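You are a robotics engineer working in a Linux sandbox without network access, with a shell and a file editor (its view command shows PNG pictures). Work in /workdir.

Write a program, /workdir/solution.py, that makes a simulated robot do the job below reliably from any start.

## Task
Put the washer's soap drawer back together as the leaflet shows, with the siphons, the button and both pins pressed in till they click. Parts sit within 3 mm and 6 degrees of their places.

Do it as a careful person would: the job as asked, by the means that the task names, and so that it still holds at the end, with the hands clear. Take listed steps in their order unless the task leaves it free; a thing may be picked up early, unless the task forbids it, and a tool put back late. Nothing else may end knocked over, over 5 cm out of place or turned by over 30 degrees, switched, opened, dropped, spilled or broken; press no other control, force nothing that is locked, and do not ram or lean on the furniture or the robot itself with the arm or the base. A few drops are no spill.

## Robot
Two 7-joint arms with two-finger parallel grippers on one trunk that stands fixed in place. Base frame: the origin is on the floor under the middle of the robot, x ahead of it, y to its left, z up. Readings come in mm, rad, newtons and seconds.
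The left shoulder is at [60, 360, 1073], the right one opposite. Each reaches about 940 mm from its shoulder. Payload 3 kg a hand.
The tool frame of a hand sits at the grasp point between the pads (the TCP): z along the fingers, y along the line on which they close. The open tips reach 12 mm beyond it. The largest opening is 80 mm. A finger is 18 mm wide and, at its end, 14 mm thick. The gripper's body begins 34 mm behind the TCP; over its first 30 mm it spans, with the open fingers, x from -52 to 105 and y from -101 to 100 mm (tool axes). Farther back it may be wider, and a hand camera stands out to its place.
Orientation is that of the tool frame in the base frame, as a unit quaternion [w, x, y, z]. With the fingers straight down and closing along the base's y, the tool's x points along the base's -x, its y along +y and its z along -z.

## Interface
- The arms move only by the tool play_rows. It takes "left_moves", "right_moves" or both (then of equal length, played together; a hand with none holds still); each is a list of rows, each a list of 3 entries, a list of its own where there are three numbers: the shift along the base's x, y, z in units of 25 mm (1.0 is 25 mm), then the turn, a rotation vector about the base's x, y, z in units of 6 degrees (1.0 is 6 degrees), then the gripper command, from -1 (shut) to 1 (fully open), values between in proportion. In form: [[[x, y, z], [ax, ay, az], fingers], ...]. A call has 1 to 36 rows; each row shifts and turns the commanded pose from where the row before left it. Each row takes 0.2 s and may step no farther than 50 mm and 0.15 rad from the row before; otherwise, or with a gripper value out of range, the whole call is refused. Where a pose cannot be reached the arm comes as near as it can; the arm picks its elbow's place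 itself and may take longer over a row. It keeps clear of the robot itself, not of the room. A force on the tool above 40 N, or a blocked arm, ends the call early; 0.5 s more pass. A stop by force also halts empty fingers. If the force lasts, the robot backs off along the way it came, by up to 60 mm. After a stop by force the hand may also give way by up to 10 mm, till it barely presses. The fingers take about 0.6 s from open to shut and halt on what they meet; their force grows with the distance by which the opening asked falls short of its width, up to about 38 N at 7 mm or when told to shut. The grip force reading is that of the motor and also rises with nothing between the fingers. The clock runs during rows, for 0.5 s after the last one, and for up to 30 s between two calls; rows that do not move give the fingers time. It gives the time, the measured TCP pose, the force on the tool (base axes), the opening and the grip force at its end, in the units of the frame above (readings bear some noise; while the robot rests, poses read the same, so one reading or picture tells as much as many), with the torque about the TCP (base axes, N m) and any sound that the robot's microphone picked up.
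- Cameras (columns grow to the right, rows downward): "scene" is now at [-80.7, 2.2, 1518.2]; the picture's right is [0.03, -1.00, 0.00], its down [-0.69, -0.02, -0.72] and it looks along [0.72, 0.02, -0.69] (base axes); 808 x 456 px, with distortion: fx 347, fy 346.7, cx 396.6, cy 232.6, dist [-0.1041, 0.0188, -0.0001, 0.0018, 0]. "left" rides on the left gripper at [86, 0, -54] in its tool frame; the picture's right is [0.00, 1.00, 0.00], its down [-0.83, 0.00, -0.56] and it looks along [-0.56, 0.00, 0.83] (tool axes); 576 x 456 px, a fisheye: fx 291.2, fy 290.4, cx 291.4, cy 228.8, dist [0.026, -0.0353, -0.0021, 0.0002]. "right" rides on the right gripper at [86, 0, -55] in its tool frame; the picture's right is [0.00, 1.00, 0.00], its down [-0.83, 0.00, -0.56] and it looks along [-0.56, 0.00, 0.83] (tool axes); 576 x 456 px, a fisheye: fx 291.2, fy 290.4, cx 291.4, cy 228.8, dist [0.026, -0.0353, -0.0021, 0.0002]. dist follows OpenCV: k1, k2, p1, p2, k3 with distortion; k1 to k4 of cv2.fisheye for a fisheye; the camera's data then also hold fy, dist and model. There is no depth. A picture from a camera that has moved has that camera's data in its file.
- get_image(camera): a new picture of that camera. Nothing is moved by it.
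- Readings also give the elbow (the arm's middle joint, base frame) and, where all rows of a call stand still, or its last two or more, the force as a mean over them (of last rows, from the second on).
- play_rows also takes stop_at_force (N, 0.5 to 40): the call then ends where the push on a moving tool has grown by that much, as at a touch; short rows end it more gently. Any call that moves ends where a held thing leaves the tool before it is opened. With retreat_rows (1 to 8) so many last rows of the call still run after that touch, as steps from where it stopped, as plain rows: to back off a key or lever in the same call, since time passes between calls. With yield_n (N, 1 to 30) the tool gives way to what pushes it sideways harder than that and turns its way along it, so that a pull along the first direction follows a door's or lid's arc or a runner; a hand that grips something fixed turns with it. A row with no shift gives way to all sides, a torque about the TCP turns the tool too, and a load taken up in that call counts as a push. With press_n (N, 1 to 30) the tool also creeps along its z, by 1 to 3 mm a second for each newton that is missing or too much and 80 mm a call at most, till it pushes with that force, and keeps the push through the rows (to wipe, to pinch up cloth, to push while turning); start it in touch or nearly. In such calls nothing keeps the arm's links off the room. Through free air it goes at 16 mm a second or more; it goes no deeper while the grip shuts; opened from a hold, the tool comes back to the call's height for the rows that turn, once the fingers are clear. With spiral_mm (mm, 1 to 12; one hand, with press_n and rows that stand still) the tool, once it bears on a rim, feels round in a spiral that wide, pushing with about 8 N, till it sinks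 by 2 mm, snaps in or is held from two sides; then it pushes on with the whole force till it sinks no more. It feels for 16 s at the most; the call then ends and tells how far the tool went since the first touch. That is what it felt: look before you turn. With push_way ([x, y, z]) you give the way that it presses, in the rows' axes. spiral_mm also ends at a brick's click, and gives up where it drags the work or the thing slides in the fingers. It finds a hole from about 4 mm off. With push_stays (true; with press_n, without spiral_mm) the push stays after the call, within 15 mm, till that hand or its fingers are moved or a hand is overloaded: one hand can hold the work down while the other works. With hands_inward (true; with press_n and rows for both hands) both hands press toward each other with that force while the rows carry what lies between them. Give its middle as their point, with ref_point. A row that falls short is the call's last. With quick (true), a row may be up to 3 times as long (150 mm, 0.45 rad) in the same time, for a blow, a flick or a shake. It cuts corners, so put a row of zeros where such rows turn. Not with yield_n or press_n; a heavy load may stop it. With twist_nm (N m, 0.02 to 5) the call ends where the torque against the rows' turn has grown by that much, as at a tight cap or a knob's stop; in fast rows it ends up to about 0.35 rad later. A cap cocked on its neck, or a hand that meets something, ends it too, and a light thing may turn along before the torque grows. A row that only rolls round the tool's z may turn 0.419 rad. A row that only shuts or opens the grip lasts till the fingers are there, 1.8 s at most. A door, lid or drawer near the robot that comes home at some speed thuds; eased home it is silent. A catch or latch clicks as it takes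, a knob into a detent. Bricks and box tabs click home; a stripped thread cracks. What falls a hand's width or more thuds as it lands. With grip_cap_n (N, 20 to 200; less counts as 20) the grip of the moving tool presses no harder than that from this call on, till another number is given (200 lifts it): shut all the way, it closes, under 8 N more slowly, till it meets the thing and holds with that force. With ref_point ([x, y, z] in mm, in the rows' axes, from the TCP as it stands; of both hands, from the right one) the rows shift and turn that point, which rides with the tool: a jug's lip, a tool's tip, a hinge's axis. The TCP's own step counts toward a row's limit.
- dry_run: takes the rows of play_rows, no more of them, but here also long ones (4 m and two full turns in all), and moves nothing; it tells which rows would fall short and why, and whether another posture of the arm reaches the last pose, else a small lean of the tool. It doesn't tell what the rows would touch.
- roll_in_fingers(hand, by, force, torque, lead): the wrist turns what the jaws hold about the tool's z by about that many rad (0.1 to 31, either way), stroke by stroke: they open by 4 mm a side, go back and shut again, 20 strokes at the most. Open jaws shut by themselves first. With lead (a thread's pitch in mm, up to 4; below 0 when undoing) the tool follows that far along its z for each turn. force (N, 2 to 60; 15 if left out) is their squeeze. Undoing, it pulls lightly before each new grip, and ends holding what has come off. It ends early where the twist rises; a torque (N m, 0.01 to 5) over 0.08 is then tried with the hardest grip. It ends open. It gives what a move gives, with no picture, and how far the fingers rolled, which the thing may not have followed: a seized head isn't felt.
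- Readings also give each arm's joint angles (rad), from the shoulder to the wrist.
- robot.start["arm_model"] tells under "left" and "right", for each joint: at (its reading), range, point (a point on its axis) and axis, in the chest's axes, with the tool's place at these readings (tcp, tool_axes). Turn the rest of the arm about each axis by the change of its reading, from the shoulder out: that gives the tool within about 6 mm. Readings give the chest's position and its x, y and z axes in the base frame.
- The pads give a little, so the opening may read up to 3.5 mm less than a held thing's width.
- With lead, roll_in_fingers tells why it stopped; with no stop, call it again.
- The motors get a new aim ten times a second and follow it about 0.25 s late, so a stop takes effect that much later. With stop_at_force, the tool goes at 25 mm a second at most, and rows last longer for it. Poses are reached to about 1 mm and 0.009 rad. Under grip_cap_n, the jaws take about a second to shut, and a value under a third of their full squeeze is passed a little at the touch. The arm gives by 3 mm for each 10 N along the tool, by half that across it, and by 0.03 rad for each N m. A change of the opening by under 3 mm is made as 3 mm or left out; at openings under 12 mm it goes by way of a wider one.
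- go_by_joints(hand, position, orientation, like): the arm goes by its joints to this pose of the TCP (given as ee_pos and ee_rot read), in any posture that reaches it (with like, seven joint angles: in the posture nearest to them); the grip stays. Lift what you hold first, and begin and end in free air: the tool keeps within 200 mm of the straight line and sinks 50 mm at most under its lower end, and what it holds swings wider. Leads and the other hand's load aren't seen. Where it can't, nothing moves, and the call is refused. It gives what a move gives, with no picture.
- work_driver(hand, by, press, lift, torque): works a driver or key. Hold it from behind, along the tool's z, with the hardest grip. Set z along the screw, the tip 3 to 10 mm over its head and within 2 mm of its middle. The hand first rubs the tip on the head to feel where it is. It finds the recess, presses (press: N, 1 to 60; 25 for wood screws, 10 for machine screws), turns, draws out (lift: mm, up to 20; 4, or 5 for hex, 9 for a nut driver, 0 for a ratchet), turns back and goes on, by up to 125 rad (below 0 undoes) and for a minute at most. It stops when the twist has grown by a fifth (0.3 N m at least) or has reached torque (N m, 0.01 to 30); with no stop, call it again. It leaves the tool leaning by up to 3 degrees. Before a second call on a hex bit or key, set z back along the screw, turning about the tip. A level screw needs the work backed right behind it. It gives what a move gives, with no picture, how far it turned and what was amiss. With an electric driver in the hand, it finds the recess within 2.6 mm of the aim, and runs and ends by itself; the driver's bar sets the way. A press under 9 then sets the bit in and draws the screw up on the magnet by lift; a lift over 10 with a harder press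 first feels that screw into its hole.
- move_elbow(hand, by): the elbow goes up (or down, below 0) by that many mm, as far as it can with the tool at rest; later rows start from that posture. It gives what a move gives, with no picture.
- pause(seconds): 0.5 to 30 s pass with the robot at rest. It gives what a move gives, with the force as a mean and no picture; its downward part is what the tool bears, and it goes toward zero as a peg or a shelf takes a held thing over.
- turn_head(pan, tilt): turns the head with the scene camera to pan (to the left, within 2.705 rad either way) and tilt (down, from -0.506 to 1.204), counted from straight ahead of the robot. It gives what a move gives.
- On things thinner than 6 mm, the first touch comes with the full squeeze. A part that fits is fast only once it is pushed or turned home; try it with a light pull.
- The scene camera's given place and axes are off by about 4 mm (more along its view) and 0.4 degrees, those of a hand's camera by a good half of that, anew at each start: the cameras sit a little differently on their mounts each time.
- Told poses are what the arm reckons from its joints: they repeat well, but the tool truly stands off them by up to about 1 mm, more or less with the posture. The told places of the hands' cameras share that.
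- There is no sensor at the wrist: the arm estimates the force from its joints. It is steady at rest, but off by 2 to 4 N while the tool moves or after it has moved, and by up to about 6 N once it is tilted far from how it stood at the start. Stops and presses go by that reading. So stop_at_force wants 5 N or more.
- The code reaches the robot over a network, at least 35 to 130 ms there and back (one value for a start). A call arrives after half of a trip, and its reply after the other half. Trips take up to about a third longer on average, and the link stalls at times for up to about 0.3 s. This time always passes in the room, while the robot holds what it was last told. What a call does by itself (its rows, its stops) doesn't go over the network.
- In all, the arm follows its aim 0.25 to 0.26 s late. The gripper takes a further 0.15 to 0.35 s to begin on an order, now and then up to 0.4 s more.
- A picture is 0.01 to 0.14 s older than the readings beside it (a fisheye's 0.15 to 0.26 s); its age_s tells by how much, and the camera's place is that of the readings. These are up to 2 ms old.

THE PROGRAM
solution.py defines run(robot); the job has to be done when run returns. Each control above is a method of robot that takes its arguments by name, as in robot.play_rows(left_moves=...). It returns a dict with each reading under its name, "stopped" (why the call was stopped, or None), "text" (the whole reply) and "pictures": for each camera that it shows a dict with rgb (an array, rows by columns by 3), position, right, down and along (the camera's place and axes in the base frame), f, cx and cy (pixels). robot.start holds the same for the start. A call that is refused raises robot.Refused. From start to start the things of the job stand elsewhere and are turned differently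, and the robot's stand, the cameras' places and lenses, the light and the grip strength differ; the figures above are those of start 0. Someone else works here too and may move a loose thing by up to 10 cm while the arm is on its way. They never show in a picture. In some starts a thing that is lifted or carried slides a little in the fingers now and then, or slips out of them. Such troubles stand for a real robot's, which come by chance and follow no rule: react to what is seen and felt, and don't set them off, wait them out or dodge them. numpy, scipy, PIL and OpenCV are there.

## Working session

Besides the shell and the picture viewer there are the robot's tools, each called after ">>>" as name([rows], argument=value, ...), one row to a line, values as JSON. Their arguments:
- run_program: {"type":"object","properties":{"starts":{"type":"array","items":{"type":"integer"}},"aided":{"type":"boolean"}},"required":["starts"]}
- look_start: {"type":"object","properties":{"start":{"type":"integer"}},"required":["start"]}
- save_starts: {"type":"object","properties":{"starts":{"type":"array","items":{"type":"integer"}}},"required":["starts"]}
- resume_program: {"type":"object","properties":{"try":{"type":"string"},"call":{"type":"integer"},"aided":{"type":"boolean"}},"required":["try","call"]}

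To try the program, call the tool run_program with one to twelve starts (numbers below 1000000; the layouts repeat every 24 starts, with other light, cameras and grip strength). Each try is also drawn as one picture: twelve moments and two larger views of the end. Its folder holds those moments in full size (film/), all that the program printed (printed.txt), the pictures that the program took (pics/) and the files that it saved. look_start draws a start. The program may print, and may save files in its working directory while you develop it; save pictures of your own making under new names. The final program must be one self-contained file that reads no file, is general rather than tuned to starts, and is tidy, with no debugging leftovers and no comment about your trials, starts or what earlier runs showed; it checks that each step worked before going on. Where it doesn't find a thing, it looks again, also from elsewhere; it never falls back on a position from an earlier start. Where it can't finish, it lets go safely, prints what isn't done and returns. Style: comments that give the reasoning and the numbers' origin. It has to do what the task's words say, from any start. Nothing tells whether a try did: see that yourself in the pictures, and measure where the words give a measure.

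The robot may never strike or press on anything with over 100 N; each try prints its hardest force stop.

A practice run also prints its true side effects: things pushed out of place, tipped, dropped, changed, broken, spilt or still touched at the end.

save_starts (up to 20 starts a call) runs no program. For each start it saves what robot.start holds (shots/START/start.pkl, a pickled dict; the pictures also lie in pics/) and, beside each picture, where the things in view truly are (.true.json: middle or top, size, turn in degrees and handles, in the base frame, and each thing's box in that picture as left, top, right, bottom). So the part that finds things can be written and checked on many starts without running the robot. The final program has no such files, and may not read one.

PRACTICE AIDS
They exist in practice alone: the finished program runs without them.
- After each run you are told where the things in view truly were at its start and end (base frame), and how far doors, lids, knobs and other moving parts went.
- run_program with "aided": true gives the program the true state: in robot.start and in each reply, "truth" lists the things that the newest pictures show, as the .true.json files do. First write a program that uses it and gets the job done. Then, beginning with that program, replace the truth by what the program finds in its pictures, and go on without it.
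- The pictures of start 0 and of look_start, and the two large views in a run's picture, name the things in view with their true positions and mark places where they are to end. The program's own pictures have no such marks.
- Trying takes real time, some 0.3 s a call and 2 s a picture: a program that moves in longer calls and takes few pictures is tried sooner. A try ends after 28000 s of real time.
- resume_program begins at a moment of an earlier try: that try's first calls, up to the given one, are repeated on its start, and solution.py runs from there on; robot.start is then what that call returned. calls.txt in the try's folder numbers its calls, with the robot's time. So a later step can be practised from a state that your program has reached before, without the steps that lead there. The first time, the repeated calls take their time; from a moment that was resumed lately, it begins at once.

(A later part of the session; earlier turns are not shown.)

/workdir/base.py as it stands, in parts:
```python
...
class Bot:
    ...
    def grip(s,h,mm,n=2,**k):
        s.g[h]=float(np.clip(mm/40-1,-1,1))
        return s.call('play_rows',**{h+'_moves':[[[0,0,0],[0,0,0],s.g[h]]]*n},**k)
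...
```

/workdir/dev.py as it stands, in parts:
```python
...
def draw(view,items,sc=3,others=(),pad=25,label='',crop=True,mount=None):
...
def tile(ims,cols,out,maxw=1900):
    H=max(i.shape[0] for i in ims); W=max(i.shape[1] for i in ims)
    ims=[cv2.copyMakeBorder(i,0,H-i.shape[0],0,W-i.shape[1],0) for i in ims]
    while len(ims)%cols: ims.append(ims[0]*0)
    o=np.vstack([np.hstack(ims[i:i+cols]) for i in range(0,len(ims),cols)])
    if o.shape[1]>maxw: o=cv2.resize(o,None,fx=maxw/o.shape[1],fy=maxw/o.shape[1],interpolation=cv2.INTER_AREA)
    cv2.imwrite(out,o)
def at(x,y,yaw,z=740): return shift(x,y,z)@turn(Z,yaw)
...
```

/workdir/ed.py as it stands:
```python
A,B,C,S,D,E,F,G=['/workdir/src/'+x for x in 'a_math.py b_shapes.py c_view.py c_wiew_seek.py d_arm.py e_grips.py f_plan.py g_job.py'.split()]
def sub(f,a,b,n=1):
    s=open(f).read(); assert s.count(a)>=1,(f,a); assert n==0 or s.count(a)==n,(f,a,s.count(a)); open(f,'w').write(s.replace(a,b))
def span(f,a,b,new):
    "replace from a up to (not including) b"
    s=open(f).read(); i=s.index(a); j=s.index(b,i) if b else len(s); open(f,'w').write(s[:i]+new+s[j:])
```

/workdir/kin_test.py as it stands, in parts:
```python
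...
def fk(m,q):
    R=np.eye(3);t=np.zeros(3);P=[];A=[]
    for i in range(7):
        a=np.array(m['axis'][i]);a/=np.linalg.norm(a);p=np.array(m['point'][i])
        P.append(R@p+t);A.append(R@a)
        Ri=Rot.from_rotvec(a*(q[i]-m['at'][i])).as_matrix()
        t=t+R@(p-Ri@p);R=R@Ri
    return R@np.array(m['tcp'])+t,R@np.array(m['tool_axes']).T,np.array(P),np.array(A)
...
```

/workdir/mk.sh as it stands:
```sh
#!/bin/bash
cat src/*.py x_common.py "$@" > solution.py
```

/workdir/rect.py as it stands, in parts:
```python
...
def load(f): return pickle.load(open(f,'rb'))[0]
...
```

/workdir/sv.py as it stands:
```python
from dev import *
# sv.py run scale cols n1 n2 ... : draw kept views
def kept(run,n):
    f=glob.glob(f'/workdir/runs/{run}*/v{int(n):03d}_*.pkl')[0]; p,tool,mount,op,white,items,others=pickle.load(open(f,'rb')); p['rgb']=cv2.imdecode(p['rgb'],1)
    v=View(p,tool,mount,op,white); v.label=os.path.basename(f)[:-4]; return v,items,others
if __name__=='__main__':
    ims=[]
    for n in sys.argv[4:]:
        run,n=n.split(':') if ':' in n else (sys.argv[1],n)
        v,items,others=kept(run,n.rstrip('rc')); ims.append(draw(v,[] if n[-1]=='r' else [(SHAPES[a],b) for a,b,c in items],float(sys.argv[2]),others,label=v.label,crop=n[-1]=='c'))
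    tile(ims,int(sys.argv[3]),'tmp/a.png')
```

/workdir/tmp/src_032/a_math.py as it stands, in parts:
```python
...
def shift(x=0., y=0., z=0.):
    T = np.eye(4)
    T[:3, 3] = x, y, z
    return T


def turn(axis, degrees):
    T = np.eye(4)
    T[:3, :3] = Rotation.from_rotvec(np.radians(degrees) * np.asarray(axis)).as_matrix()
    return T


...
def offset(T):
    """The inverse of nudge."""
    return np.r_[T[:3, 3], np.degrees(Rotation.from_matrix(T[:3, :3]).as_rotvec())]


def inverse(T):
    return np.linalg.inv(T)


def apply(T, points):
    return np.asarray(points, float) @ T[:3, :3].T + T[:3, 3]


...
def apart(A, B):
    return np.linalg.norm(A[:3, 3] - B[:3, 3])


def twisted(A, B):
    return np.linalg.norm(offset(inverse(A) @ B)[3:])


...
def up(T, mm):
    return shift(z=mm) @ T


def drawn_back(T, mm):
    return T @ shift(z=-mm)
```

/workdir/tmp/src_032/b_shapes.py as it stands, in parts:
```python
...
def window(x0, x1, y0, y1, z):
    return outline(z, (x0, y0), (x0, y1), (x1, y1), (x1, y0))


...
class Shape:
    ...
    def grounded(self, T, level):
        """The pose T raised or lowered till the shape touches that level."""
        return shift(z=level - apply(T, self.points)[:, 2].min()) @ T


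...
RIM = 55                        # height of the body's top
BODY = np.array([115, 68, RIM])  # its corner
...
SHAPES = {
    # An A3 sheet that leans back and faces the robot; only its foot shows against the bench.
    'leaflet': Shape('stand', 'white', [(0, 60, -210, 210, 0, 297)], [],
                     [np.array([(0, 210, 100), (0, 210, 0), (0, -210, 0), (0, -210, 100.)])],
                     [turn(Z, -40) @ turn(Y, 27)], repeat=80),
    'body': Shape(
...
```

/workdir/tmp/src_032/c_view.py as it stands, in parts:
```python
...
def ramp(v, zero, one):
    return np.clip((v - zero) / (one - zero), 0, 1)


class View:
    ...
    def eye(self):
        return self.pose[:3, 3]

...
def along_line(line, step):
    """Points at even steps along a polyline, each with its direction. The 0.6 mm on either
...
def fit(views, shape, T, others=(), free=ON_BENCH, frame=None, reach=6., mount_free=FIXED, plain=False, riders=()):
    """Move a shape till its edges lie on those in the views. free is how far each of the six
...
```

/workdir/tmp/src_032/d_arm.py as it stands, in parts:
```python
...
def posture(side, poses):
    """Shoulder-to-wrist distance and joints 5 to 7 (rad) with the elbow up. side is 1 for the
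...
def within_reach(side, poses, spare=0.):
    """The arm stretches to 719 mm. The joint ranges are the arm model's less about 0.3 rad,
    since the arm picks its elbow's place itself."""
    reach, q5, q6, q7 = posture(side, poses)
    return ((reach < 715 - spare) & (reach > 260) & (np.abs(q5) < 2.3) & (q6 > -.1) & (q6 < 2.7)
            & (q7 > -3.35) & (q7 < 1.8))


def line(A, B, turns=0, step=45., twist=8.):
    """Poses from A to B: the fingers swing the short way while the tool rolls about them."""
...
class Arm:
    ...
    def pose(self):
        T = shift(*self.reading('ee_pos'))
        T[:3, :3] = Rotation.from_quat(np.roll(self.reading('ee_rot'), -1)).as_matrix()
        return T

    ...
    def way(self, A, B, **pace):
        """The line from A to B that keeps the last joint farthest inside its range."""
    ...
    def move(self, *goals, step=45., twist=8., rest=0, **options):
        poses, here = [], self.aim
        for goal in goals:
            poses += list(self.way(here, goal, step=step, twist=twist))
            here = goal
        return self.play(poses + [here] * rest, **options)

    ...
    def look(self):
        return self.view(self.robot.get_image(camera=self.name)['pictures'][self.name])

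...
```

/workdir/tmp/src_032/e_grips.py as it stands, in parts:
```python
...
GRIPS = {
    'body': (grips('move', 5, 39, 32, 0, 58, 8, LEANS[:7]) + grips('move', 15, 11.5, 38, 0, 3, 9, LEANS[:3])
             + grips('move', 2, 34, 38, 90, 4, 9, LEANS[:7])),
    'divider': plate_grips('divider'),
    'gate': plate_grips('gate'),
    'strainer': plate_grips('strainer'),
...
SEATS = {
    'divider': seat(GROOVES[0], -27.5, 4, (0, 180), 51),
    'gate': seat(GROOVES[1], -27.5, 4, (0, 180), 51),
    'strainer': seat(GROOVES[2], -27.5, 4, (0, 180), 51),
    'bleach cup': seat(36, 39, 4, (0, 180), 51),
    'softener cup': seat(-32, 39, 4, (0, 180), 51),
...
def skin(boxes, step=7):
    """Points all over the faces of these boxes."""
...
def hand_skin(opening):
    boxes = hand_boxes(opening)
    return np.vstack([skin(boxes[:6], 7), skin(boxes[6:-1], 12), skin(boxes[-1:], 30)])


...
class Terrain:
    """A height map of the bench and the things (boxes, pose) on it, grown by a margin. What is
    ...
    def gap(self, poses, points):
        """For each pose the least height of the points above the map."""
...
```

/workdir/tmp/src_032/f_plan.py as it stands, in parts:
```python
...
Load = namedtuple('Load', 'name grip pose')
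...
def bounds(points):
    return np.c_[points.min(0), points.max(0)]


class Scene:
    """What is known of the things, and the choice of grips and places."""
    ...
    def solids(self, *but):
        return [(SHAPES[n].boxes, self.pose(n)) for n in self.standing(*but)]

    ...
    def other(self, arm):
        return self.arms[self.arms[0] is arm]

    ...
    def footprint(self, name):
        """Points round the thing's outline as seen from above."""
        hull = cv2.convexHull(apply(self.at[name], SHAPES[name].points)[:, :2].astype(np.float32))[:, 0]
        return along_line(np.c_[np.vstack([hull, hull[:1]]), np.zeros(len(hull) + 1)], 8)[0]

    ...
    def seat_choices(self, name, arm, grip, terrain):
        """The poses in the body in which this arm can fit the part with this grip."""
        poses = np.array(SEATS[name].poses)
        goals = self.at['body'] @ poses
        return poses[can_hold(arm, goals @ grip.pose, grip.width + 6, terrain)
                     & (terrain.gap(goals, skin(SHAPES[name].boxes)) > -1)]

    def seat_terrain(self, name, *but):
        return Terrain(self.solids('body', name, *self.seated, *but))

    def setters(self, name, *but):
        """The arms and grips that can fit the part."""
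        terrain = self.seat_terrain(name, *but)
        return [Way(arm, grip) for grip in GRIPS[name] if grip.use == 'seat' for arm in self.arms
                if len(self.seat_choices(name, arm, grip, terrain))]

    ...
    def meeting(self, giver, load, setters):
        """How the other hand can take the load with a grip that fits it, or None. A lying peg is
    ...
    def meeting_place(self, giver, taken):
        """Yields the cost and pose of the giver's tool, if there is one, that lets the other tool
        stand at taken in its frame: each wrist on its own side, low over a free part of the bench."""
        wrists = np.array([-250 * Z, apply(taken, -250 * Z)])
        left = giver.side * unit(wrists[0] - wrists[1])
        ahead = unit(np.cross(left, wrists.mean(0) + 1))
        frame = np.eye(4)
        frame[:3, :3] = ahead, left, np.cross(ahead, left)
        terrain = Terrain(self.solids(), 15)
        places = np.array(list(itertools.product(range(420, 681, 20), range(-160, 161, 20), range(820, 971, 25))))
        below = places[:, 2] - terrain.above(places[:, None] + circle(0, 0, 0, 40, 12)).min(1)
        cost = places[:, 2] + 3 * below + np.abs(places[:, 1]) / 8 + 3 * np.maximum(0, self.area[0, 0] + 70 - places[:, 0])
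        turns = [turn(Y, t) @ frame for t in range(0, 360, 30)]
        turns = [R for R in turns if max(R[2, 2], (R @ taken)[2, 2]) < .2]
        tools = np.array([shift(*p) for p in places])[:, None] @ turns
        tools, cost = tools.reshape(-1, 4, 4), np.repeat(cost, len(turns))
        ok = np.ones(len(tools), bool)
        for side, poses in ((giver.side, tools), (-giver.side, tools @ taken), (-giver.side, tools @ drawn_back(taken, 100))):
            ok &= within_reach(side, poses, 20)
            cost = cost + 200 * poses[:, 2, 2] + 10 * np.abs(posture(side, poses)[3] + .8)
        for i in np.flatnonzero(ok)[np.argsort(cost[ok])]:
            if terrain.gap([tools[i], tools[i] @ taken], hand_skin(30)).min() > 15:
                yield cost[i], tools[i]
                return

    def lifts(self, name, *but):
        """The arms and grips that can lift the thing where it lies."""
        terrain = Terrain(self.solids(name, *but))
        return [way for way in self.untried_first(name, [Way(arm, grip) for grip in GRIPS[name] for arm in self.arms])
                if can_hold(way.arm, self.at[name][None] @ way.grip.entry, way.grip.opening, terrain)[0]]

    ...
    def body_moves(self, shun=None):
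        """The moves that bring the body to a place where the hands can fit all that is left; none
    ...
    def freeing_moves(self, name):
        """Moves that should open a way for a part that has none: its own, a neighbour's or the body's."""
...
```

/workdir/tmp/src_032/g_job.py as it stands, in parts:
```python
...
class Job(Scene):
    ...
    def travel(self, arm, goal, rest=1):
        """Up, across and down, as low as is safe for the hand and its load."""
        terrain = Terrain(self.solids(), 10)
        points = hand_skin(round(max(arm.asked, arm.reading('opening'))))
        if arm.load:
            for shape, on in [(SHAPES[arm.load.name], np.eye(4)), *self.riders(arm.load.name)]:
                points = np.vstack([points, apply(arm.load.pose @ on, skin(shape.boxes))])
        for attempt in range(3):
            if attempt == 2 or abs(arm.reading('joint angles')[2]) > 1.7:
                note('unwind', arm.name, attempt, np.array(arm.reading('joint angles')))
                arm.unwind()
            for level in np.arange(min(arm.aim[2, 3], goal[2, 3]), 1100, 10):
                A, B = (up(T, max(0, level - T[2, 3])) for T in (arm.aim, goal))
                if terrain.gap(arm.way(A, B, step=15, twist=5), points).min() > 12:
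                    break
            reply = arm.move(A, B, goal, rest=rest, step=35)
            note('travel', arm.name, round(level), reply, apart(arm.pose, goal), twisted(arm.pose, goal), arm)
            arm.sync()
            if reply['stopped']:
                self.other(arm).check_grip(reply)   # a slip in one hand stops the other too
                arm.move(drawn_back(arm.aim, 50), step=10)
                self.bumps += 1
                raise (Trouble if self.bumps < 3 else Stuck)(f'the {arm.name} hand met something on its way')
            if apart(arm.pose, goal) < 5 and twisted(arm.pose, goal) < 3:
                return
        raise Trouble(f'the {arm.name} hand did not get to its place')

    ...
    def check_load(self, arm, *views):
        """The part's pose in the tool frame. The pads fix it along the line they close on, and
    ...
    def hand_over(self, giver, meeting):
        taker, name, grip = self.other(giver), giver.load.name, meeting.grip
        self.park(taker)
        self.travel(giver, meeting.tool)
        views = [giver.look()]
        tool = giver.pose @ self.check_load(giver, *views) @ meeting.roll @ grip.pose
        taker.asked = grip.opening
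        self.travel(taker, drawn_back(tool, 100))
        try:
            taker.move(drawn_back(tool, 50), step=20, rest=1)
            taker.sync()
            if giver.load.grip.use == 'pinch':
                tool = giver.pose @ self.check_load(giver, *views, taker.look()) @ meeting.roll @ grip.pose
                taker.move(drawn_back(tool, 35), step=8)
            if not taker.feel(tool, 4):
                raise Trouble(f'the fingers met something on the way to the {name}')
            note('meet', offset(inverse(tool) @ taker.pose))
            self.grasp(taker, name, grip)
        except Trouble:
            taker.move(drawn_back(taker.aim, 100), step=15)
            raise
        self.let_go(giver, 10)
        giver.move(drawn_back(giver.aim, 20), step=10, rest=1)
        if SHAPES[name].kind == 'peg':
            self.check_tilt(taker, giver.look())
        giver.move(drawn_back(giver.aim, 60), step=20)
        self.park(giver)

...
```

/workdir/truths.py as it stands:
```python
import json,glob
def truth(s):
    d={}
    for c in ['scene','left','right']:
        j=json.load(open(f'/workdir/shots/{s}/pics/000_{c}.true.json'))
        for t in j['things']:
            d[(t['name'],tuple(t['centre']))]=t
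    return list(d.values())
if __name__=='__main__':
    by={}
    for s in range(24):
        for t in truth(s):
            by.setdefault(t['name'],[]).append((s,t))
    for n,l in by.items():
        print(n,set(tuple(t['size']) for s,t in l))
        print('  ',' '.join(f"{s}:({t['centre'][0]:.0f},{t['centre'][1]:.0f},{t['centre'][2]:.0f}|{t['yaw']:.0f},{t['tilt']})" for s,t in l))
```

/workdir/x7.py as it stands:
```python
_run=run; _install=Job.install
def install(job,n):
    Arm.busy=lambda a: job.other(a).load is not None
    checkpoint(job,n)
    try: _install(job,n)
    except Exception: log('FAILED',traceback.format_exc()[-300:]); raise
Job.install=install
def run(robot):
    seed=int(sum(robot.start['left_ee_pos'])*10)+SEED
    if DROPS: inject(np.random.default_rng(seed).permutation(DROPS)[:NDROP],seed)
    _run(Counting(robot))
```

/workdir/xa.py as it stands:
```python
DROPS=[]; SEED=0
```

View /workdir/tmp/a.png

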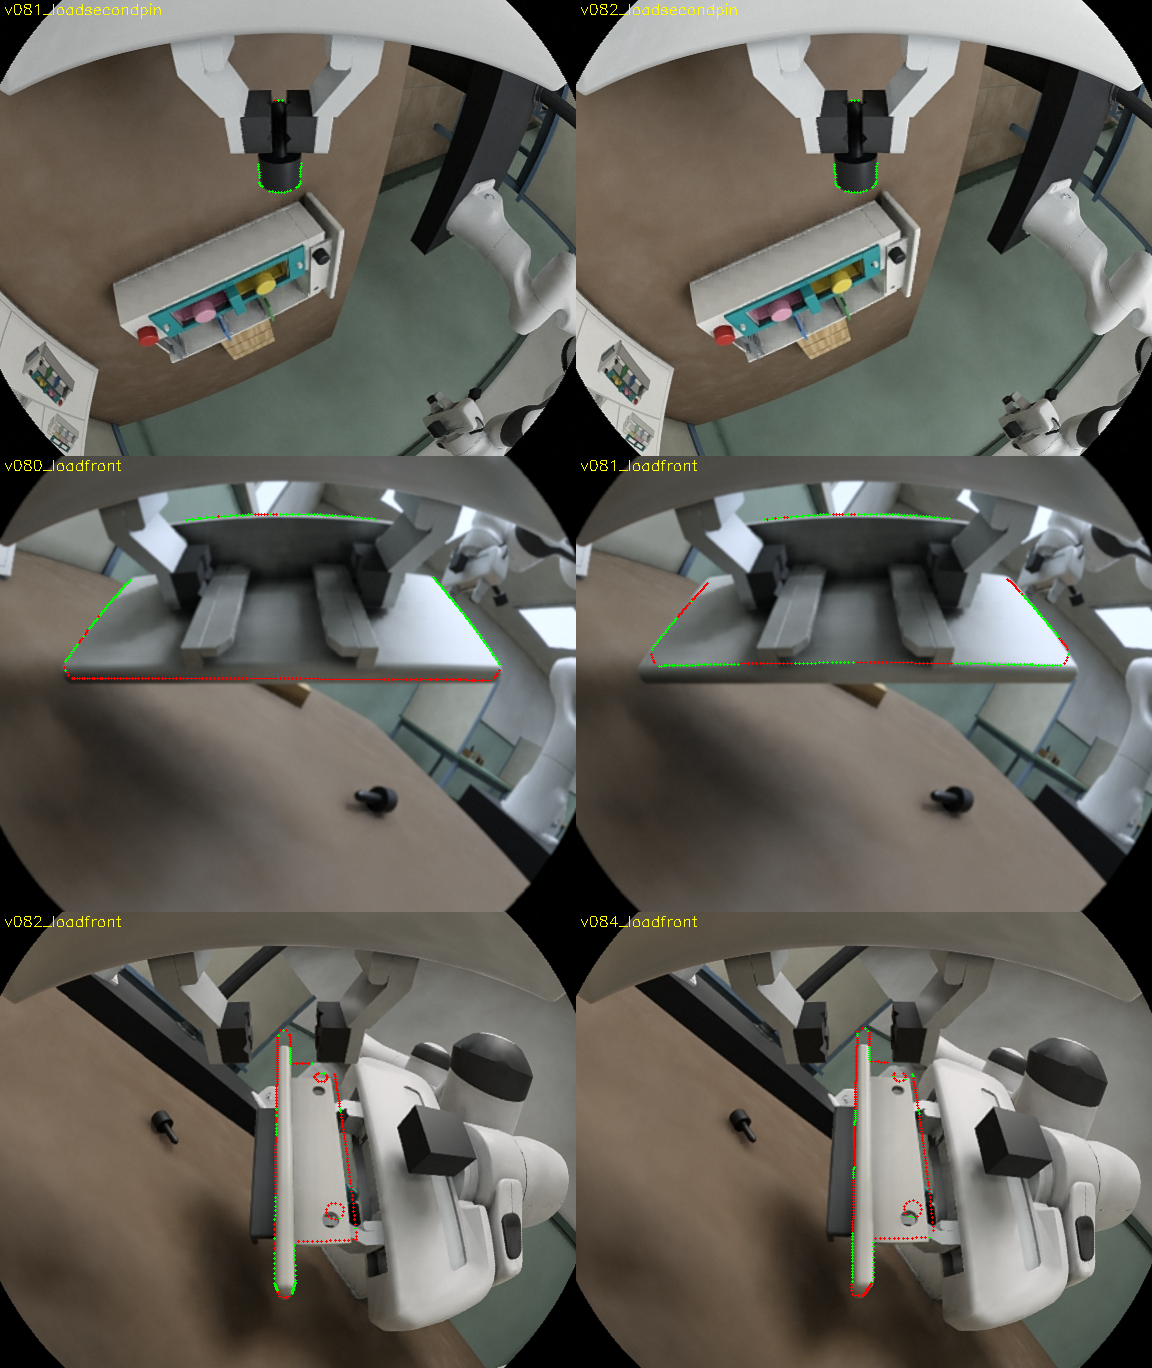

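```bash
cd /workdir; cat kin_test.py | head -30; grep -n "def along_line" -A12 src/c_view.py; cat > t48.py <<'EOF'
from sv import *
import pickle
st=pickle.load(open('shots/0/start.pkl','rb')); m=st['arm_model']['left']
print(m.keys() if isinstance(m,dict) else type(m))
print({k:(np.round(v,2).tolist() if not isinstance(v,(list,dict)) or not isinstance(v[0],dict) else [(np.round(j['point']).tolist(),np.round(j['axis'],2).tolist()) for j in v]) for k,v in m.items()})
EOF
python t48.py; grep -n "def fit" -A62 src/c_view.py
```

```text
import pickle,numpy as np
from scipy.spatial.transform import Rotation as Rot
np.set_printoptions(precision=3,suppress=True,linewidth=150)
def fk(m,q):
    R=np.eye(3);t=np.zeros(3);P=[];A=[]
    for i in range(7):
        a=np.array(m['axis'][i]);a/=np.linalg.norm(a);p=np.array(m['point'][i])
        P.append(R@p+t);A.append(R@a)
        Ri=Rot.from_rotvec(a*(q[i]-m['at'][i])).as_matrix()
        t=t+R@(p-Ri@p);R=R@Ri
    return R@np.array(m['tcp'])+t,R@np.array(m['tool_axes']).T,np.array(P),np.array(A)
for s in (0,5):
  d=pickle.load(open(f'shots/{s}/start.pkl','rb'))
  for h in ('left','right'):
    p,R,P,A=fk(d['arm_model'][h],np.zeros(7))
    print(h,p);print(R.ravel());print(P.ravel());print(A.ravel())
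113:def along_line(line, step):
114-    """Points at even steps along a polyline, each with its direction. The 0.6 mm on either
115-    side of a sharp corner are left out, since blur rounds the corner."""
116-    sides = line[1:] - line[:-1]
117-    lengths = np.linalg.norm(sides, axis=1)
118-    ways, ends = unit(sides), np.cumsum(lengths)
119-    s = np.arange(step / 2, ends[-1], step)
120-    i = np.searchsorted(ends, s)
121-    left, gone = ends[i] - s, s - ends[i] + lengths[i]
122-    sharp = dot(ways, np.roll(ways, 1, 0)) < .5
123-    keep = ~(sharp[i] & (gone < .6) | np.roll(sharp, -1)[i] & (left < .6))
124-    return (line[i] + gone[:, None] * ways[i])[keep], ways[i][keep]
125-
dict_keys(['at', 'range', 'point', 'axis', 'slides', 'tcp', 'tool_axes'])
212:def fit(views, shape, T, others=(), free=ON_BENCH, frame=None, reach=6., mount_free=FIXED, plain=False, riders=()):
213-    """Move a shape till its edges lie on those in the views. free is how far each of the six
214-    ways of nudge may be off (0 holds it), in the frame given, by default the base's axes at
215-    the shape's middle. mount_free does the same for the camera. reach is how far off the
216-    edges may be at first. riders (shape, pose in the shape's frame) move along and lend their
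217-    edges; these count less toward the end, since a rider has a mm of play."""
218-    frame = shift(*apply(T, shape.middle)) if frame is None else frame
219-    local, members = inverse(frame) @ T, [(shape, np.eye(4)), *riders]
220-    prior = np.r_[free, mount_free, .2].astype(float)   # last: blur may grow a shape by 0.2 px
221-    used = np.flatnonzero(prior)
222-    x, shares = np.zeros(13), []
223-    place = lambda v: frame @ nudge(v[:6]) @ local
224-    for mm in [reach * .6 ** k for k in range(8) if reach * .6 ** k > 1.] + [1., .7, .5]:
225-        terms = []
226-        here, moved = place(x), {k: x + .05 * np.eye(13)[k] for k in used[:-1]}
227-        moved = {k: (place(v), nudge(v[6:12])) for k, v in moved.items()}
228-        for view, (i, (member, on)) in itertools.product(views, enumerate(members)):
229-            hiders = [*others, *((s.boxes, here @ p) for s, p in members[:i] + members[i + 1:])]
230-            view.pose, rest = view.pose @ nudge(x[6:12]), view.pose
231-            points, pixels, normals, scale = visible_edges(view, member, here @ on, hiders)
232-            view.pose = rest
233-            if len(points) < 4:
234-                continue
235-            px = np.clip(max(mm, 1.5 * bool(i)) * np.median(scale), 1.5, 25)
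236-            miss, clear = find_edges(view, member.colour, pixels, normals, 1.3 * px, plain)
237-            J = np.ones((len(points), 13))
238-            for k, (there, mount) in moved.items():
239-                J[:, k] = dot(view.project(apply(there @ on, points), rest @ mount) - pixels, normals) / .05
240-            terms.append((J[:, used], miss - x[12], clear, np.full(len(miss), .4 * px)))
241-        if not terms:
242-            return Fit(T, 0., 0., 0, np.eye(4))
243-        J, miss, clear, spread = (np.concatenate(a) for a in zip(*terms))
244-        move = np.zeros(len(used))
245-        for _ in range(4):   # Cauchy weights; neighbouring points err alike, hence the 0.3
246-            w = .3 * clear / (1 + ((miss - J @ move) / spread) ** 2) / spread ** 2
247-            move = np.linalg.solve(J.T @ (J * w[:, None]) + np.diag(prior[used] ** -2),
248-                                   J.T @ (w * miss) - x[used] / prior[used] ** 2)
249-        x[used] += move
250-        shares.append(np.mean((clear > .2) & (np.abs(miss - J @ move) < 2 * spread)))
251-    return Fit(place(x), shares[-1], max(shares[-3:]), len(miss), nudge(x[6:12]))
252-
253-
254-def contrast(views, shape, T, others, shifts=np.zeros((1, 3)), margin=0.):
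255-    """How much more of the shape's colour lies just inside its outline than outside (up to 1),
256-    for each small shift of T. A mostly hidden outline counts for less."""
257-    total, seen, most = np.zeros(len(shifts)), 0, 1
258-    for view in views:
259-        eye = (view.eye - T[:3, 3]) @ T[:3, :3]
260-        points, outward = (silhouette(shape, eye, shape.radius / 9) if shape.pieces else
261-                           rim_points(shape, shape.rims[0], eye, shape.radius / 15))
262-        blur = np.linalg.norm(eye - shape.middle) / 200   # 1.5 px
263-        ok = view.sees(apply(T, points + blur * outward), others)
264-        most = max(most, len(ok))
265-        if ok.any():
266-            inner, outer = (view.project(apply(T, (points + d * outward)[ok]))
267-                            for d in (-np.clip(margin, blur, 3), max(margin, 1.3 * blur)))
268-            moves = view.project(apply(T, points[ok]) + shifts[:, None]) - view.project(apply(T, points[ok]))
269-            inner, outer = (view.sample(view.colour(shape.colour), pixels + moves) for pixels in (inner, outer))
270-            total += (inner - outer).sum(1)
271-            seen += ok.sum()
272-    return total / max(seen, .6 * most * len(views), 1)
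273-
274-Traceback (most recent call last):
  File "/workdir/t48.py", line 5, in <module>
    print({k:(np.round(v,2).tolist() if not isinstance(v,(list,dict)) or not isinstance(v[0],dict) else [(np.round(j['point']).tolist(),np.round(j['axis'],2).tolist()) for j in v]) for k,v in m.items()})
              ~~~~~~~~^^^^^
    return _wrapfunc(a, 'round', decimals=decimals, out=out)
    return _wrapit(obj, method, *args, **kwds)
    result = getattr(arr, method)(*args, **kwds)
numpy._core._exceptions._UFuncOutputCastingError: Cannot cast ufunc 'multiply' output from dtype('float64') to dtype('bool') with casting rule 'same_kind'
```

```bash
cd /workdir; cat > t48.py <<'EOF'
from sv import *
exec(open('kin_test.py').read().split('for s in')[0])
m=pickle.load(open('shots/0/start.pkl','rb'))['arm_model']['left']
p,R,P,A=fk(m,[0.6,0.9,-0.5,1.7,1.9,1.7,-0.9]); o=np.array([0,0,1073.])
print('tcp',p+o,'z',R[:,2]); print(P+o); print(A)
# two-view fit of the front in 80
class FA: pass
def chk(run,a,b):
    va,it,_=kept(run,a); vb=kept(run,b)[0]; arm=FA(); arm.pose=va.tool
    T0=it[0][2]; arm.load=Load('front',GRIPS['front'][0]._replace(use='pinch'),inverse(arm.pose)@T0)
    import builtins
    global note
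    r=Job.check_load(None,arm,va,vb); print(run,offset(r@inverse(inverse(arm.pose)@T0)))
    return va,vb,arm.pose@r
import dev
def nt(what,*a):
    if what=='load': print('  ',f'{a[2].share:.2f}/{a[2].count}',offset(inverse(a[4])@a[2].pose@inverse(a[3])@a[4]))
Job.check_load.__globals__['note']=nt
ims=[]
for run,a,b in (('032_start80',80,82),('032_start80',95,96),('027_start51',68,69)):
    va,vb,T=chk(run,a,b); ims+=[draw(v,[(SHAPES['front'],T)],.66,[]) for v in (va,vb)]
tile(ims,4,'tmp/a.png')
EOF
python t48.py
```

```text
tcp [665.42   43.328 877.647] z [-0.08  -0.993 -0.085]
[[  60.     360.    1073.   ]
 [  60.     360.    1073.   ]
 [ 264.333  220.267 1269.487]
 [ 323.76   227.511 1212.742]
 [ 626.922  247.484  963.745]
 [ 626.922  247.484  963.745]
 [ 673.426  142.646  886.115]]
[[ 0.     0.    -1.   ]
 [ 0.565  0.825  0.   ]
 [-0.647  0.442 -0.622]
 [ 0.25   0.893  0.376]
 [-0.632 -0.144  0.762]
 [-0.775  0.116 -0.621]
 [ 0.08   0.993  0.085]]
   0.49/575 [ 2.563  0.101 -0.72   0.284  3.516  0.766]
032_start80 [ 2.563  0.101 -0.72   0.284  3.516  0.766]
   0.59/580 [ 0.173  0.809 -1.256  0.269 -1.581  0.111]
032_start80 [ 0.173  0.809 -1.256  0.269 -1.581  0.111]
   0.48/570 [ 0.364 -0.418 -0.423 -0.046  4.34   0.683]
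027_start51 [ 0.364 -0.418 -0.423 -0.046  4.34   0.683]
```

View /workdir/tmp/a.png

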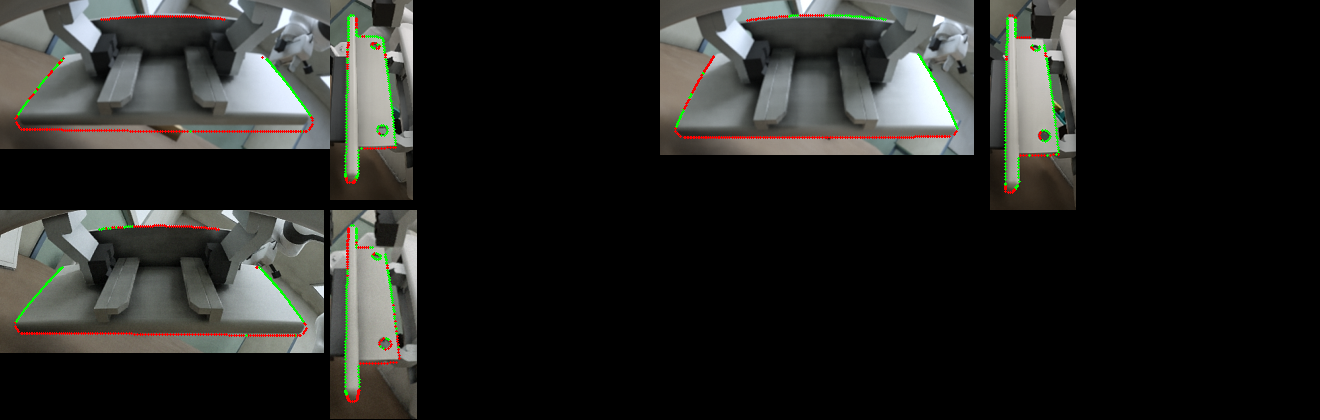

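```bash
cd /workdir; sed -n '/^\[375\]/,/^\[392\]/p' runs/032_start80/log.txt | cut -c1-160 | grep -E "load|down"; cat > t49.py <<'EOF'
from sv import *
for run,a,b in (('032_start80',80,82),('032_start80',95,96),('027_start51',68,69)):
    va,it,_=kept(run,a); vb=kept(run,b)[0]; T0=it[0][2]; sh=SHAPES['front']
    for nm,V,free in (('giver',[va],(4,.5,3,1.5,6,2)),('taker',[vb],(4,2,3,1.5,6,2)),('both',[va,vb],(4,.5,3,1.5,6,2))):
        f=fit(V,sh,T0,free=free,frame=va.tool,reach=4,plain=True); print(run,nm,f'{f.share:.2f}/{f.count}',offset(inverse(T0)@f.pose).round(1), 'top edge',(apply(inverse(T0)@f.pose,[7,0,70])-[7,0,70]).round(1))
EOF
python t49.py
```

```text
[383] load front v098 0.97/276 [-1.1  0.   1.7  0.1  0.3 -0.1] 7.6
[385] load front v100 0.94/275 [-1.   0.   1.7  0.1  0.3 -0.1] 7.6
[387] down [-0.1  0.5 53.3  0.2  0.2 -0.3] F [-2.7 -1.2 -1.4] 7.6
[390] down [-0.2 -0.2  1.   0.   0.4  0.1] F [-2.1 -0.8  3.6] 7.6
[406] load first pin v102 0.00/0 [ 0.  0. -0.  0.  0. -0.] 4.6
[417] load first pin v105 1.00/38 [ 0.  -0.  -0.3 -0.   0.  -0. ] 14.3
[419] load first pin v107 0.71/38 [-0.  -0.  -0.4  0.   0.  -0. ] 14.3
[421] down [-0.1 -0.1 21.2  0.2  0.4  0.2] F [-1.5 -0.4  0.9] 14.3
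[424] down [0.2 0.2 6.  0.2 0.2 0.2] F [-3.2 -1.2  2.8] 14.5
[464] load second pin v114 1.00/12 [-1.9 -0.  -0.1 -0.   2.3  0. ] 4.6
[475] load second pin v117 0.95/38 [-0.   0.  -0.3 -0.   0.   0. ] 14.0
[477] load second pin v119 0.76/38 [ 0.   0.  -0.3  0.  -0.   0. ] 14.0
[479] down [-0.  -0.3 21.6 -0.1 -0.1 -0.4] F [-1.9 -0.9  0.9] 14.0
[482] down [ 0.  -0.   4.8 -0.1 -0.2 -0.4] F [-0.9 -0.7  0.8] 14.0
032_start80 giver 0.52/298 [-2.1  0.3  2.3  0.4  2.9 -0. ] top edge [ 1.4 -0.2  1.8]
032_start80 taker 0.79/258 [-3.8  0.  -3.5  1.5  4.9  0. ] top edge [ 2.2 -1.8 -4.4]
032_start80 both 0.49/575 [-2.6  0.6 -3.3  0.8  3.5 -0.2] top edge [ 1.7 -0.4 -3.9]
032_start80 giver 0.44/304 [ 0.5 -0.2  2.2 -0.1 -1.6  0. ] top edge [-1.5 -0.1  2.4]
032_start80 taker 0.79/262 [-2.2 -0.6 -3.   0.9  0.  -0.2] top edge [-2.2 -1.8 -3. ]
032_start80 both 0.59/580 [-0.2  0.8  0.1  0.1 -1.6 -0.3] top edge [-2.2  0.7  0.3]
027_start51 giver 0.57/298 [-2.8  0.2  0.3  0.4  3.9 -0. ] top edge [ 1.9 -0.3 -0.4]
027_start51 taker 0.77/264 [-2.6 -1.7 -2.5  0.2  4.   0.1] top edge [ 2.2 -1.9 -3.2]
027_start51 both 0.48/570 [-3.1  0.  -1.2  0.7  4.3  0.1] top edge [ 2.2 -0.8 -1.9]
```

```bash
cd /workdir; cat > t50.py <<'EOF'
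from sv import *
exec(open('kin_test.py').read().split('for s in')[0])
m=pickle.load(open('shots/0/start.pkl','rb'))['arm_model']['left']
p,R,P,A=fk(m,[0.6,0.9,-0.5,1.7,1.9,1.7,-0.9]); print('tool y',R[:,1])
v,it,_=kept('032_start76',81); c=pickle.load(open('runs/032_start76/end.pkl','rb'))
ter=Terrain([(SHAPES['body'].boxes,c[0]['body'])],2)
for t in (0,45,90,135):
    T=it[0][1]@turn(Z,t)@GRIPS['first pin'][0].pose
    print(t,T[:3,1],ter.gap([T,drawn_back(T,100)],hand_skin(30)))
EOF
python t50.py; cat all17.sh; sed -n 1,60p t17.py
```

```text
tool y [ 0.009  0.084 -0.996]
0 [ 0.998 -0.065  0.026] [ 31.169 -11.74 ]
45 [ 0.729  0.03  -0.684] [17.075  0.349]
90 [ 0.033  0.107 -0.994] [ 33.206 -10.901]
135 [-0.682  0.122 -0.721] [17.075 -3.609]
export OMP_NUM_THREADS=1 OPENBLAS_NUM_THREADS=1; (python t17.py tmp/a.png 0 1 2 3 4 5 6 7 8 9 10 11 > tmp/o1 2>&1 & python t17.py tmp/b.png 12 13 14 15 16 17 18 19 20 21 22 23 > tmp/o2 2>&1; wait); cat tmp/o1 tmp/o2 | cut -c1-220
from dev import *
class FA:
    def __init__(s,n): s.name=n; s.load=None; s.side=1 if n=='left' else -1
def sim(s,K,verbose=True):
    S=Scene([FA('left'),FA('right')]); S.at={k:SHAPES[k].grounded(v[1],746 if SHAPES[k].kind=='plate' else 740) for k,v in K.items()}; S.area=bounds(np.vstack([S.footprint(n) for n in S.at])); log=[]; t0=time.time(); ghost=[]
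    ab=lambda n: n[:3]+(n[-3:] if ' ' in n else '')
    lean=lambda n,g: (lambda a: f"/{a:.0f}" if a>1 else '')(angle((S.at[n]@g.entry)[:3,2],-Z))+('' if np.allclose(g.entry,g.pose) else 's')
    def do(m): log.append(f"[{ab(m.name)} {m.arm.name[0]}w{m.grip.width:.0f}{lean(m.name,m.grip)}"+(f" {m.goal[0,3]:.0f},{m.goal[1,3]:.0f},{heading(m.goal[:3,0]):.0f}]" if m.name=='body' else ']')); S.at[m.name]=m.goal; ghost.append((SHAPES[m.name].boxes,m.goal))
    try:
        for m in S.body_moves(): do(m)
        for n in SEATS:
            for _ in range(6):
                w=S.way(n)
                if w: break
                for m in S.freeing_moves(n): do(m)
            else: raise Trouble('loop '+n)
            l=lean(n,w.grip)
            if l: log.append(ab(n)+l)
            S.seated[n]=SEATS[n].poses[0]; del S.at[n]
    except (Trouble,Stuck) as e: log.append('FAIL '+str(e))
    if verbose or 'FAIL' in log[-1:] : print(s,f'{time.time()-t0:.0f}s',' '.join(log),flush=True)
    im=plot(K,str(s),.36,ghost=ghost); return im,log
if __name__=='__main__':
    ims=[sim(s,pickle.load(open(f'tmp/known{s}.pkl','rb')))[0] for s in map(int,sys.argv[2:])]
    tile(ims,4,sys.argv[1])
```

```bash
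cd /workdir; python - <<'EOF'
from ed import *
sub(F,"""        for i in np.flatnonzero(ok)[np.argsort(cost[ok])]:
            if terrain.gap([tools[i], tools[i] @ taken], hand_skin(30)).min() > 15:
""","""        stances = np.array([drawn_back(T, mm) for T in (np.eye(4), taken) for mm in (0, 50, 100)])   # coming and going
        for i in np.flatnonzero(ok)[np.argsort(cost[ok])]:
            if terrain.gap(tools[i] @ stances, hand_skin(30)).min() > 15:
""")
sub(G,"""        views = [giver.look()]
        tool = giver.pose @ self.check_load(giver, *views) @ meeting.roll @ grip.pose
""","""        view, pinched = giver.look(), giver.load.grip.use == 'pinch'   # a pinch leaves too much open for one view
        tool = giver.pose @ (giver.load.pose if pinched else self.check_load(giver, view)) @ meeting.roll @ grip.pose
""")
sub(G,"""            if giver.load.grip.use == 'pinch':
                tool = giver.pose @ self.check_load(giver, *views, taker.look()) @ meeting.roll @ grip.pose
""","""            if pinched:
                tool = giver.pose @ self.check_load(giver, view, taker.look()) @ meeting.roll @ grip.pose
""")
sub(G,"""            for level in np.arange(min(arm.aim[2, 3], goal[2, 3]), 1100, 10):
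                A, B = (up(T, max(0, level - T[2, 3])) for T in (arm.aim, goal))
                if terrain.gap(arm.way(A, B, step=15, twist=5), points).min() > 12:
                    break
            reply = arm.move(A, B, goal, rest=rest, step=35)
""","""            route = [arm.aim, *self.detour(arm, goal, lambda poses: terrain.gap(poses, points) > 12), goal]
            for level in np.arange(min(arm.aim[2, 3], goal[2, 3]), 1100, 10):
                stops = [up(T, max(0, level - T[2, 3])) for T in route]
                if all(terrain.gap(arm.way(A, B, step=15, twist=5), points).min() > 12 for A, B in zip(stops, stops[1:])):
                    break
            reply = arm.move(*stops, goal, rest=rest, step=35)
""")
sub(F,"""    def lifts(self, name, *but):
""","""    def detour(self, arm, goal, clear):
        \"\"\"Up to two stops, turned as the goal is, that take a small part round the body and not across
        it. The bays are deeper than the fingers are long, so a part must not fall into one, nor off
        the bench: a row over either counts tenfold. clear tells the poses that have room.\"\"\"
        if not arm.load or SHAPES[arm.load.name].kind not in ('plate', 'cup', 'peg'):
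            return []
        middle, body = apply(arm.load.pose, SHAPES[arm.load.name].middle), self.at['body']
        ring = apply(body, along_line(window(-170, 180, -125, 125, 0), 50)[0])
        stops = np.array([shift(*(p - apply(goal, middle))[:2]) @ goal for p in ring])
        stops = [goal, *stops[within_reach(arm.side, stops, 10) & clear(stops)]]

        def cost(A, B):
            path = np.linspace(apply(A, middle), apply(B, middle), 20)
            over = (np.abs(apply(inverse(body), path)) < BODY + 30)[:, :2].all(1)
            beyond = (np.abs(path - np.clip(path, *self.area.T))[:, :2] > 0).any(1)
            return max(apart(A, B) / 35, twisted(A, B) / 8) * (1 + 9 * np.mean(over | beyond))

        first, last = np.array([(cost(arm.aim, T), cost(T, goal)) for T in stops]).T
        between = np.array([[cost(A, B) + (A is not B) for B in stops] for A in stops])
        i, j = np.unravel_index(np.argmin(first[:, None] + between + last), between.shape)
        return [stops[k] for k in dict.fromkeys((i, j)) if k]

    def lifts(self, name, *but):
""")
EOF
./mk.sh xa.py x7.py; cat > t51.py <<'EOF'
from dev import *
class FA:
    def __init__(s,n): s.name=n; s.load=None; s.side=1 if n=='left' else -1
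ims=[]; tot=np.zeros(4)
for s in map(int,sys.argv[1:]):
    K=pickle.load(open(f'tmp/known{s}.pkl','rb'))
    S=Scene([FA('left'),FA('right')]); S.at={k:SHAPES[k].grounded(v[1],746 if SHAPES[k].kind=='plate' else 740) for k,v in K.items()}; S.area=bounds(np.vstack([S.footprint(n) for n in S.at]))
    for m in S.body_moves(): S.at[m.name]=m.goal
    im=np.full((330,400,3),255,np.uint8); px=lambda p:(int(200-p[1]*.33),int(330-(p[0]-300)*.33-40))
    for n in S.at: cv2.polylines(im,[np.array([px(p) for p in S.footprint(n)])],True,(120,120,120))
    (x0,x1),(y0,y1)=S.area[:2]; cv2.rectangle(im,px((x0,y0)),px((x1,y1)),(200,200,200))
    def route(arm,goal,col):
        ter=Terrain(S.solids(),10); pts=np.vstack([hand_skin(20),apply(arm.load.pose,skin(SHAPES[arm.load.name].boxes))]); t0=time.time()
        R=[arm.aim,*S.detour(arm,goal,lambda P: ter.gap(P,pts)>12),goal]; dt=time.time()-t0
        mid=apply(arm.load.pose,SHAPES[arm.load.name].middle)
        for k,r in enumerate(([arm.aim,goal],R)):
            P=np.array([apply(T,mid) for A,B in zip(r,r[1:]) for T in line(A,B,step=35)[1:]]); tot[2*k]+=len(P); tot[2*k+1]+=(np.abs(apply(inverse(S.at['body']),P))<BODY+10)[:,:2].all(1).sum()
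        cv2.polylines(im,[np.array([px(apply(T,mid)) for T in R])],False,col); arm.aim=goal
        if dt>.5: print('slow',dt)
    for n in SEATS:
        for _ in range(6):
            w=S.way(n)
            if w: break
            for m in S.freeing_moves(n): S.at[m.name]=m.goal
        arm=w.arm; arm.aim=up(S.at[n]@w.grip.pose,20); arm.load=Load(n,w.grip,inverse(w.grip.pose)); del S.at[n]
        col={'plate':(0,160,0),'cup':(0,160,220),'peg':(0,0,220)}.get(SHAPES[n].kind,(255,0,0))
        if w.grip.use=='pass':
            M=S.meeting(arm,arm.load,S.setters(n)); route(arm,M.tool,(200,0,200)); t=S.other(arm); t.aim=M.tool@arm.load.pose@M.roll@M.grip.pose; arm.load=None; arm=t; arm.load=Load(n,M.grip,inverse(M.grip.pose))
        g=arm.load.grip; ch=S.seat_choices(n,arm,g,S.seat_terrain(n)); place=min(ch,key=lambda p: abs(posture(arm.side,S.at['body']@p@g.pose)[3][0]+.8))
        low=max(SEATS[n].entry,RIM-place[2,3])+10
        route(arm,up(S.at['body']@place,max(low+12,82-place[2,3]))@g.pose,col); arm.load=None; S.seated[n]=place
    cv2.putText(im,str(s),(5,15),0,.5,0); ims.append(im)
print('rows direct, over; detour, over',tot); tile(ims,3,'tmp/a.png')
EOF
time python t51.py 0 1 2 4 7 9 12 13 16
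```

```text
rows direct, over; detour, over [2134.  689. 2599.  308.]
real	0m50.925s
user	0m47.785s
sys	0m2.604s
```

View /workdir/tmp/a.png

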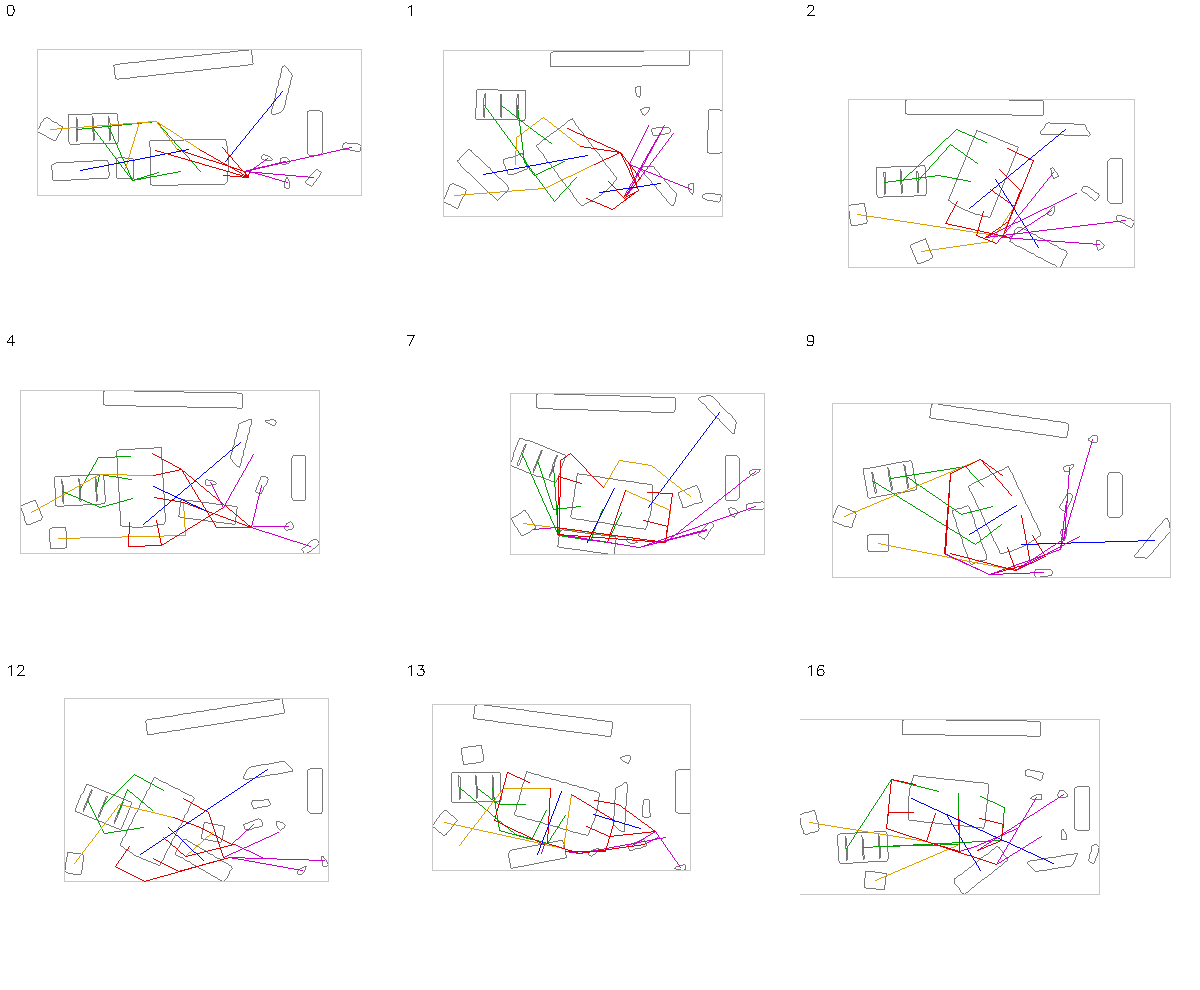

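```bash
cd /workdir; grep -n "def ramp" -A3 src/*.py; python - <<'EOF'
from ed import *
sub(F,"""            beyond = (np.abs(path - np.clip(path, *self.area.T))[:, :2] > 0).any(1)
            return max(apart(A, B) / 35, twisted(A, B) / 8) * (1 + 9 * np.mean(over | beyond))
""","""            at_edge = ramp(path[:, 0] - self.area[0, 0], 90, -30)   # a part that falls may bounce some 100 mm
            return max(apart(A, B) / 35, twisted(A, B) / 8) * (1 + 9 * np.maximum(over, at_edge).mean())
""")
sub(F,"""        cost = places[:, 2] + 3 * below + np.abs(places[:, 1]) / 8 + 3 * np.maximum(0, self.area[0, 0] + 70 - places[:, 0])
""","""        cost = (places[:, 2] + 3 * below + 3 * np.maximum(0, self.area[0, 0] + 90 - places[:, 0])
                + np.abs(places[:, 1]) / 8 + np.linalg.norm(places - giver.aim[:3, 3], axis=1) / 6)
""")
EOF
./mk.sh xa.py x7.py; sed -i "s/s.load=None; s.side/s.load=None; s.aim=shift(600,0,900); s.side/" t17.py ag.py; time python t51.py 0 1 2 4 7 9 12 13 16
```

```text
src/c_view.py:7:def ramp(v, zero, one):
src/c_view.py-8-    return np.clip((v - zero) / (one - zero), 0, 1)
src/c_view.py-9-
src/c_view.py-10-
rows direct, over; detour, over [2126.  674. 2565.  324.]
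real	0m51.607s
user	0m48.318s
sys	0m2.831s
```

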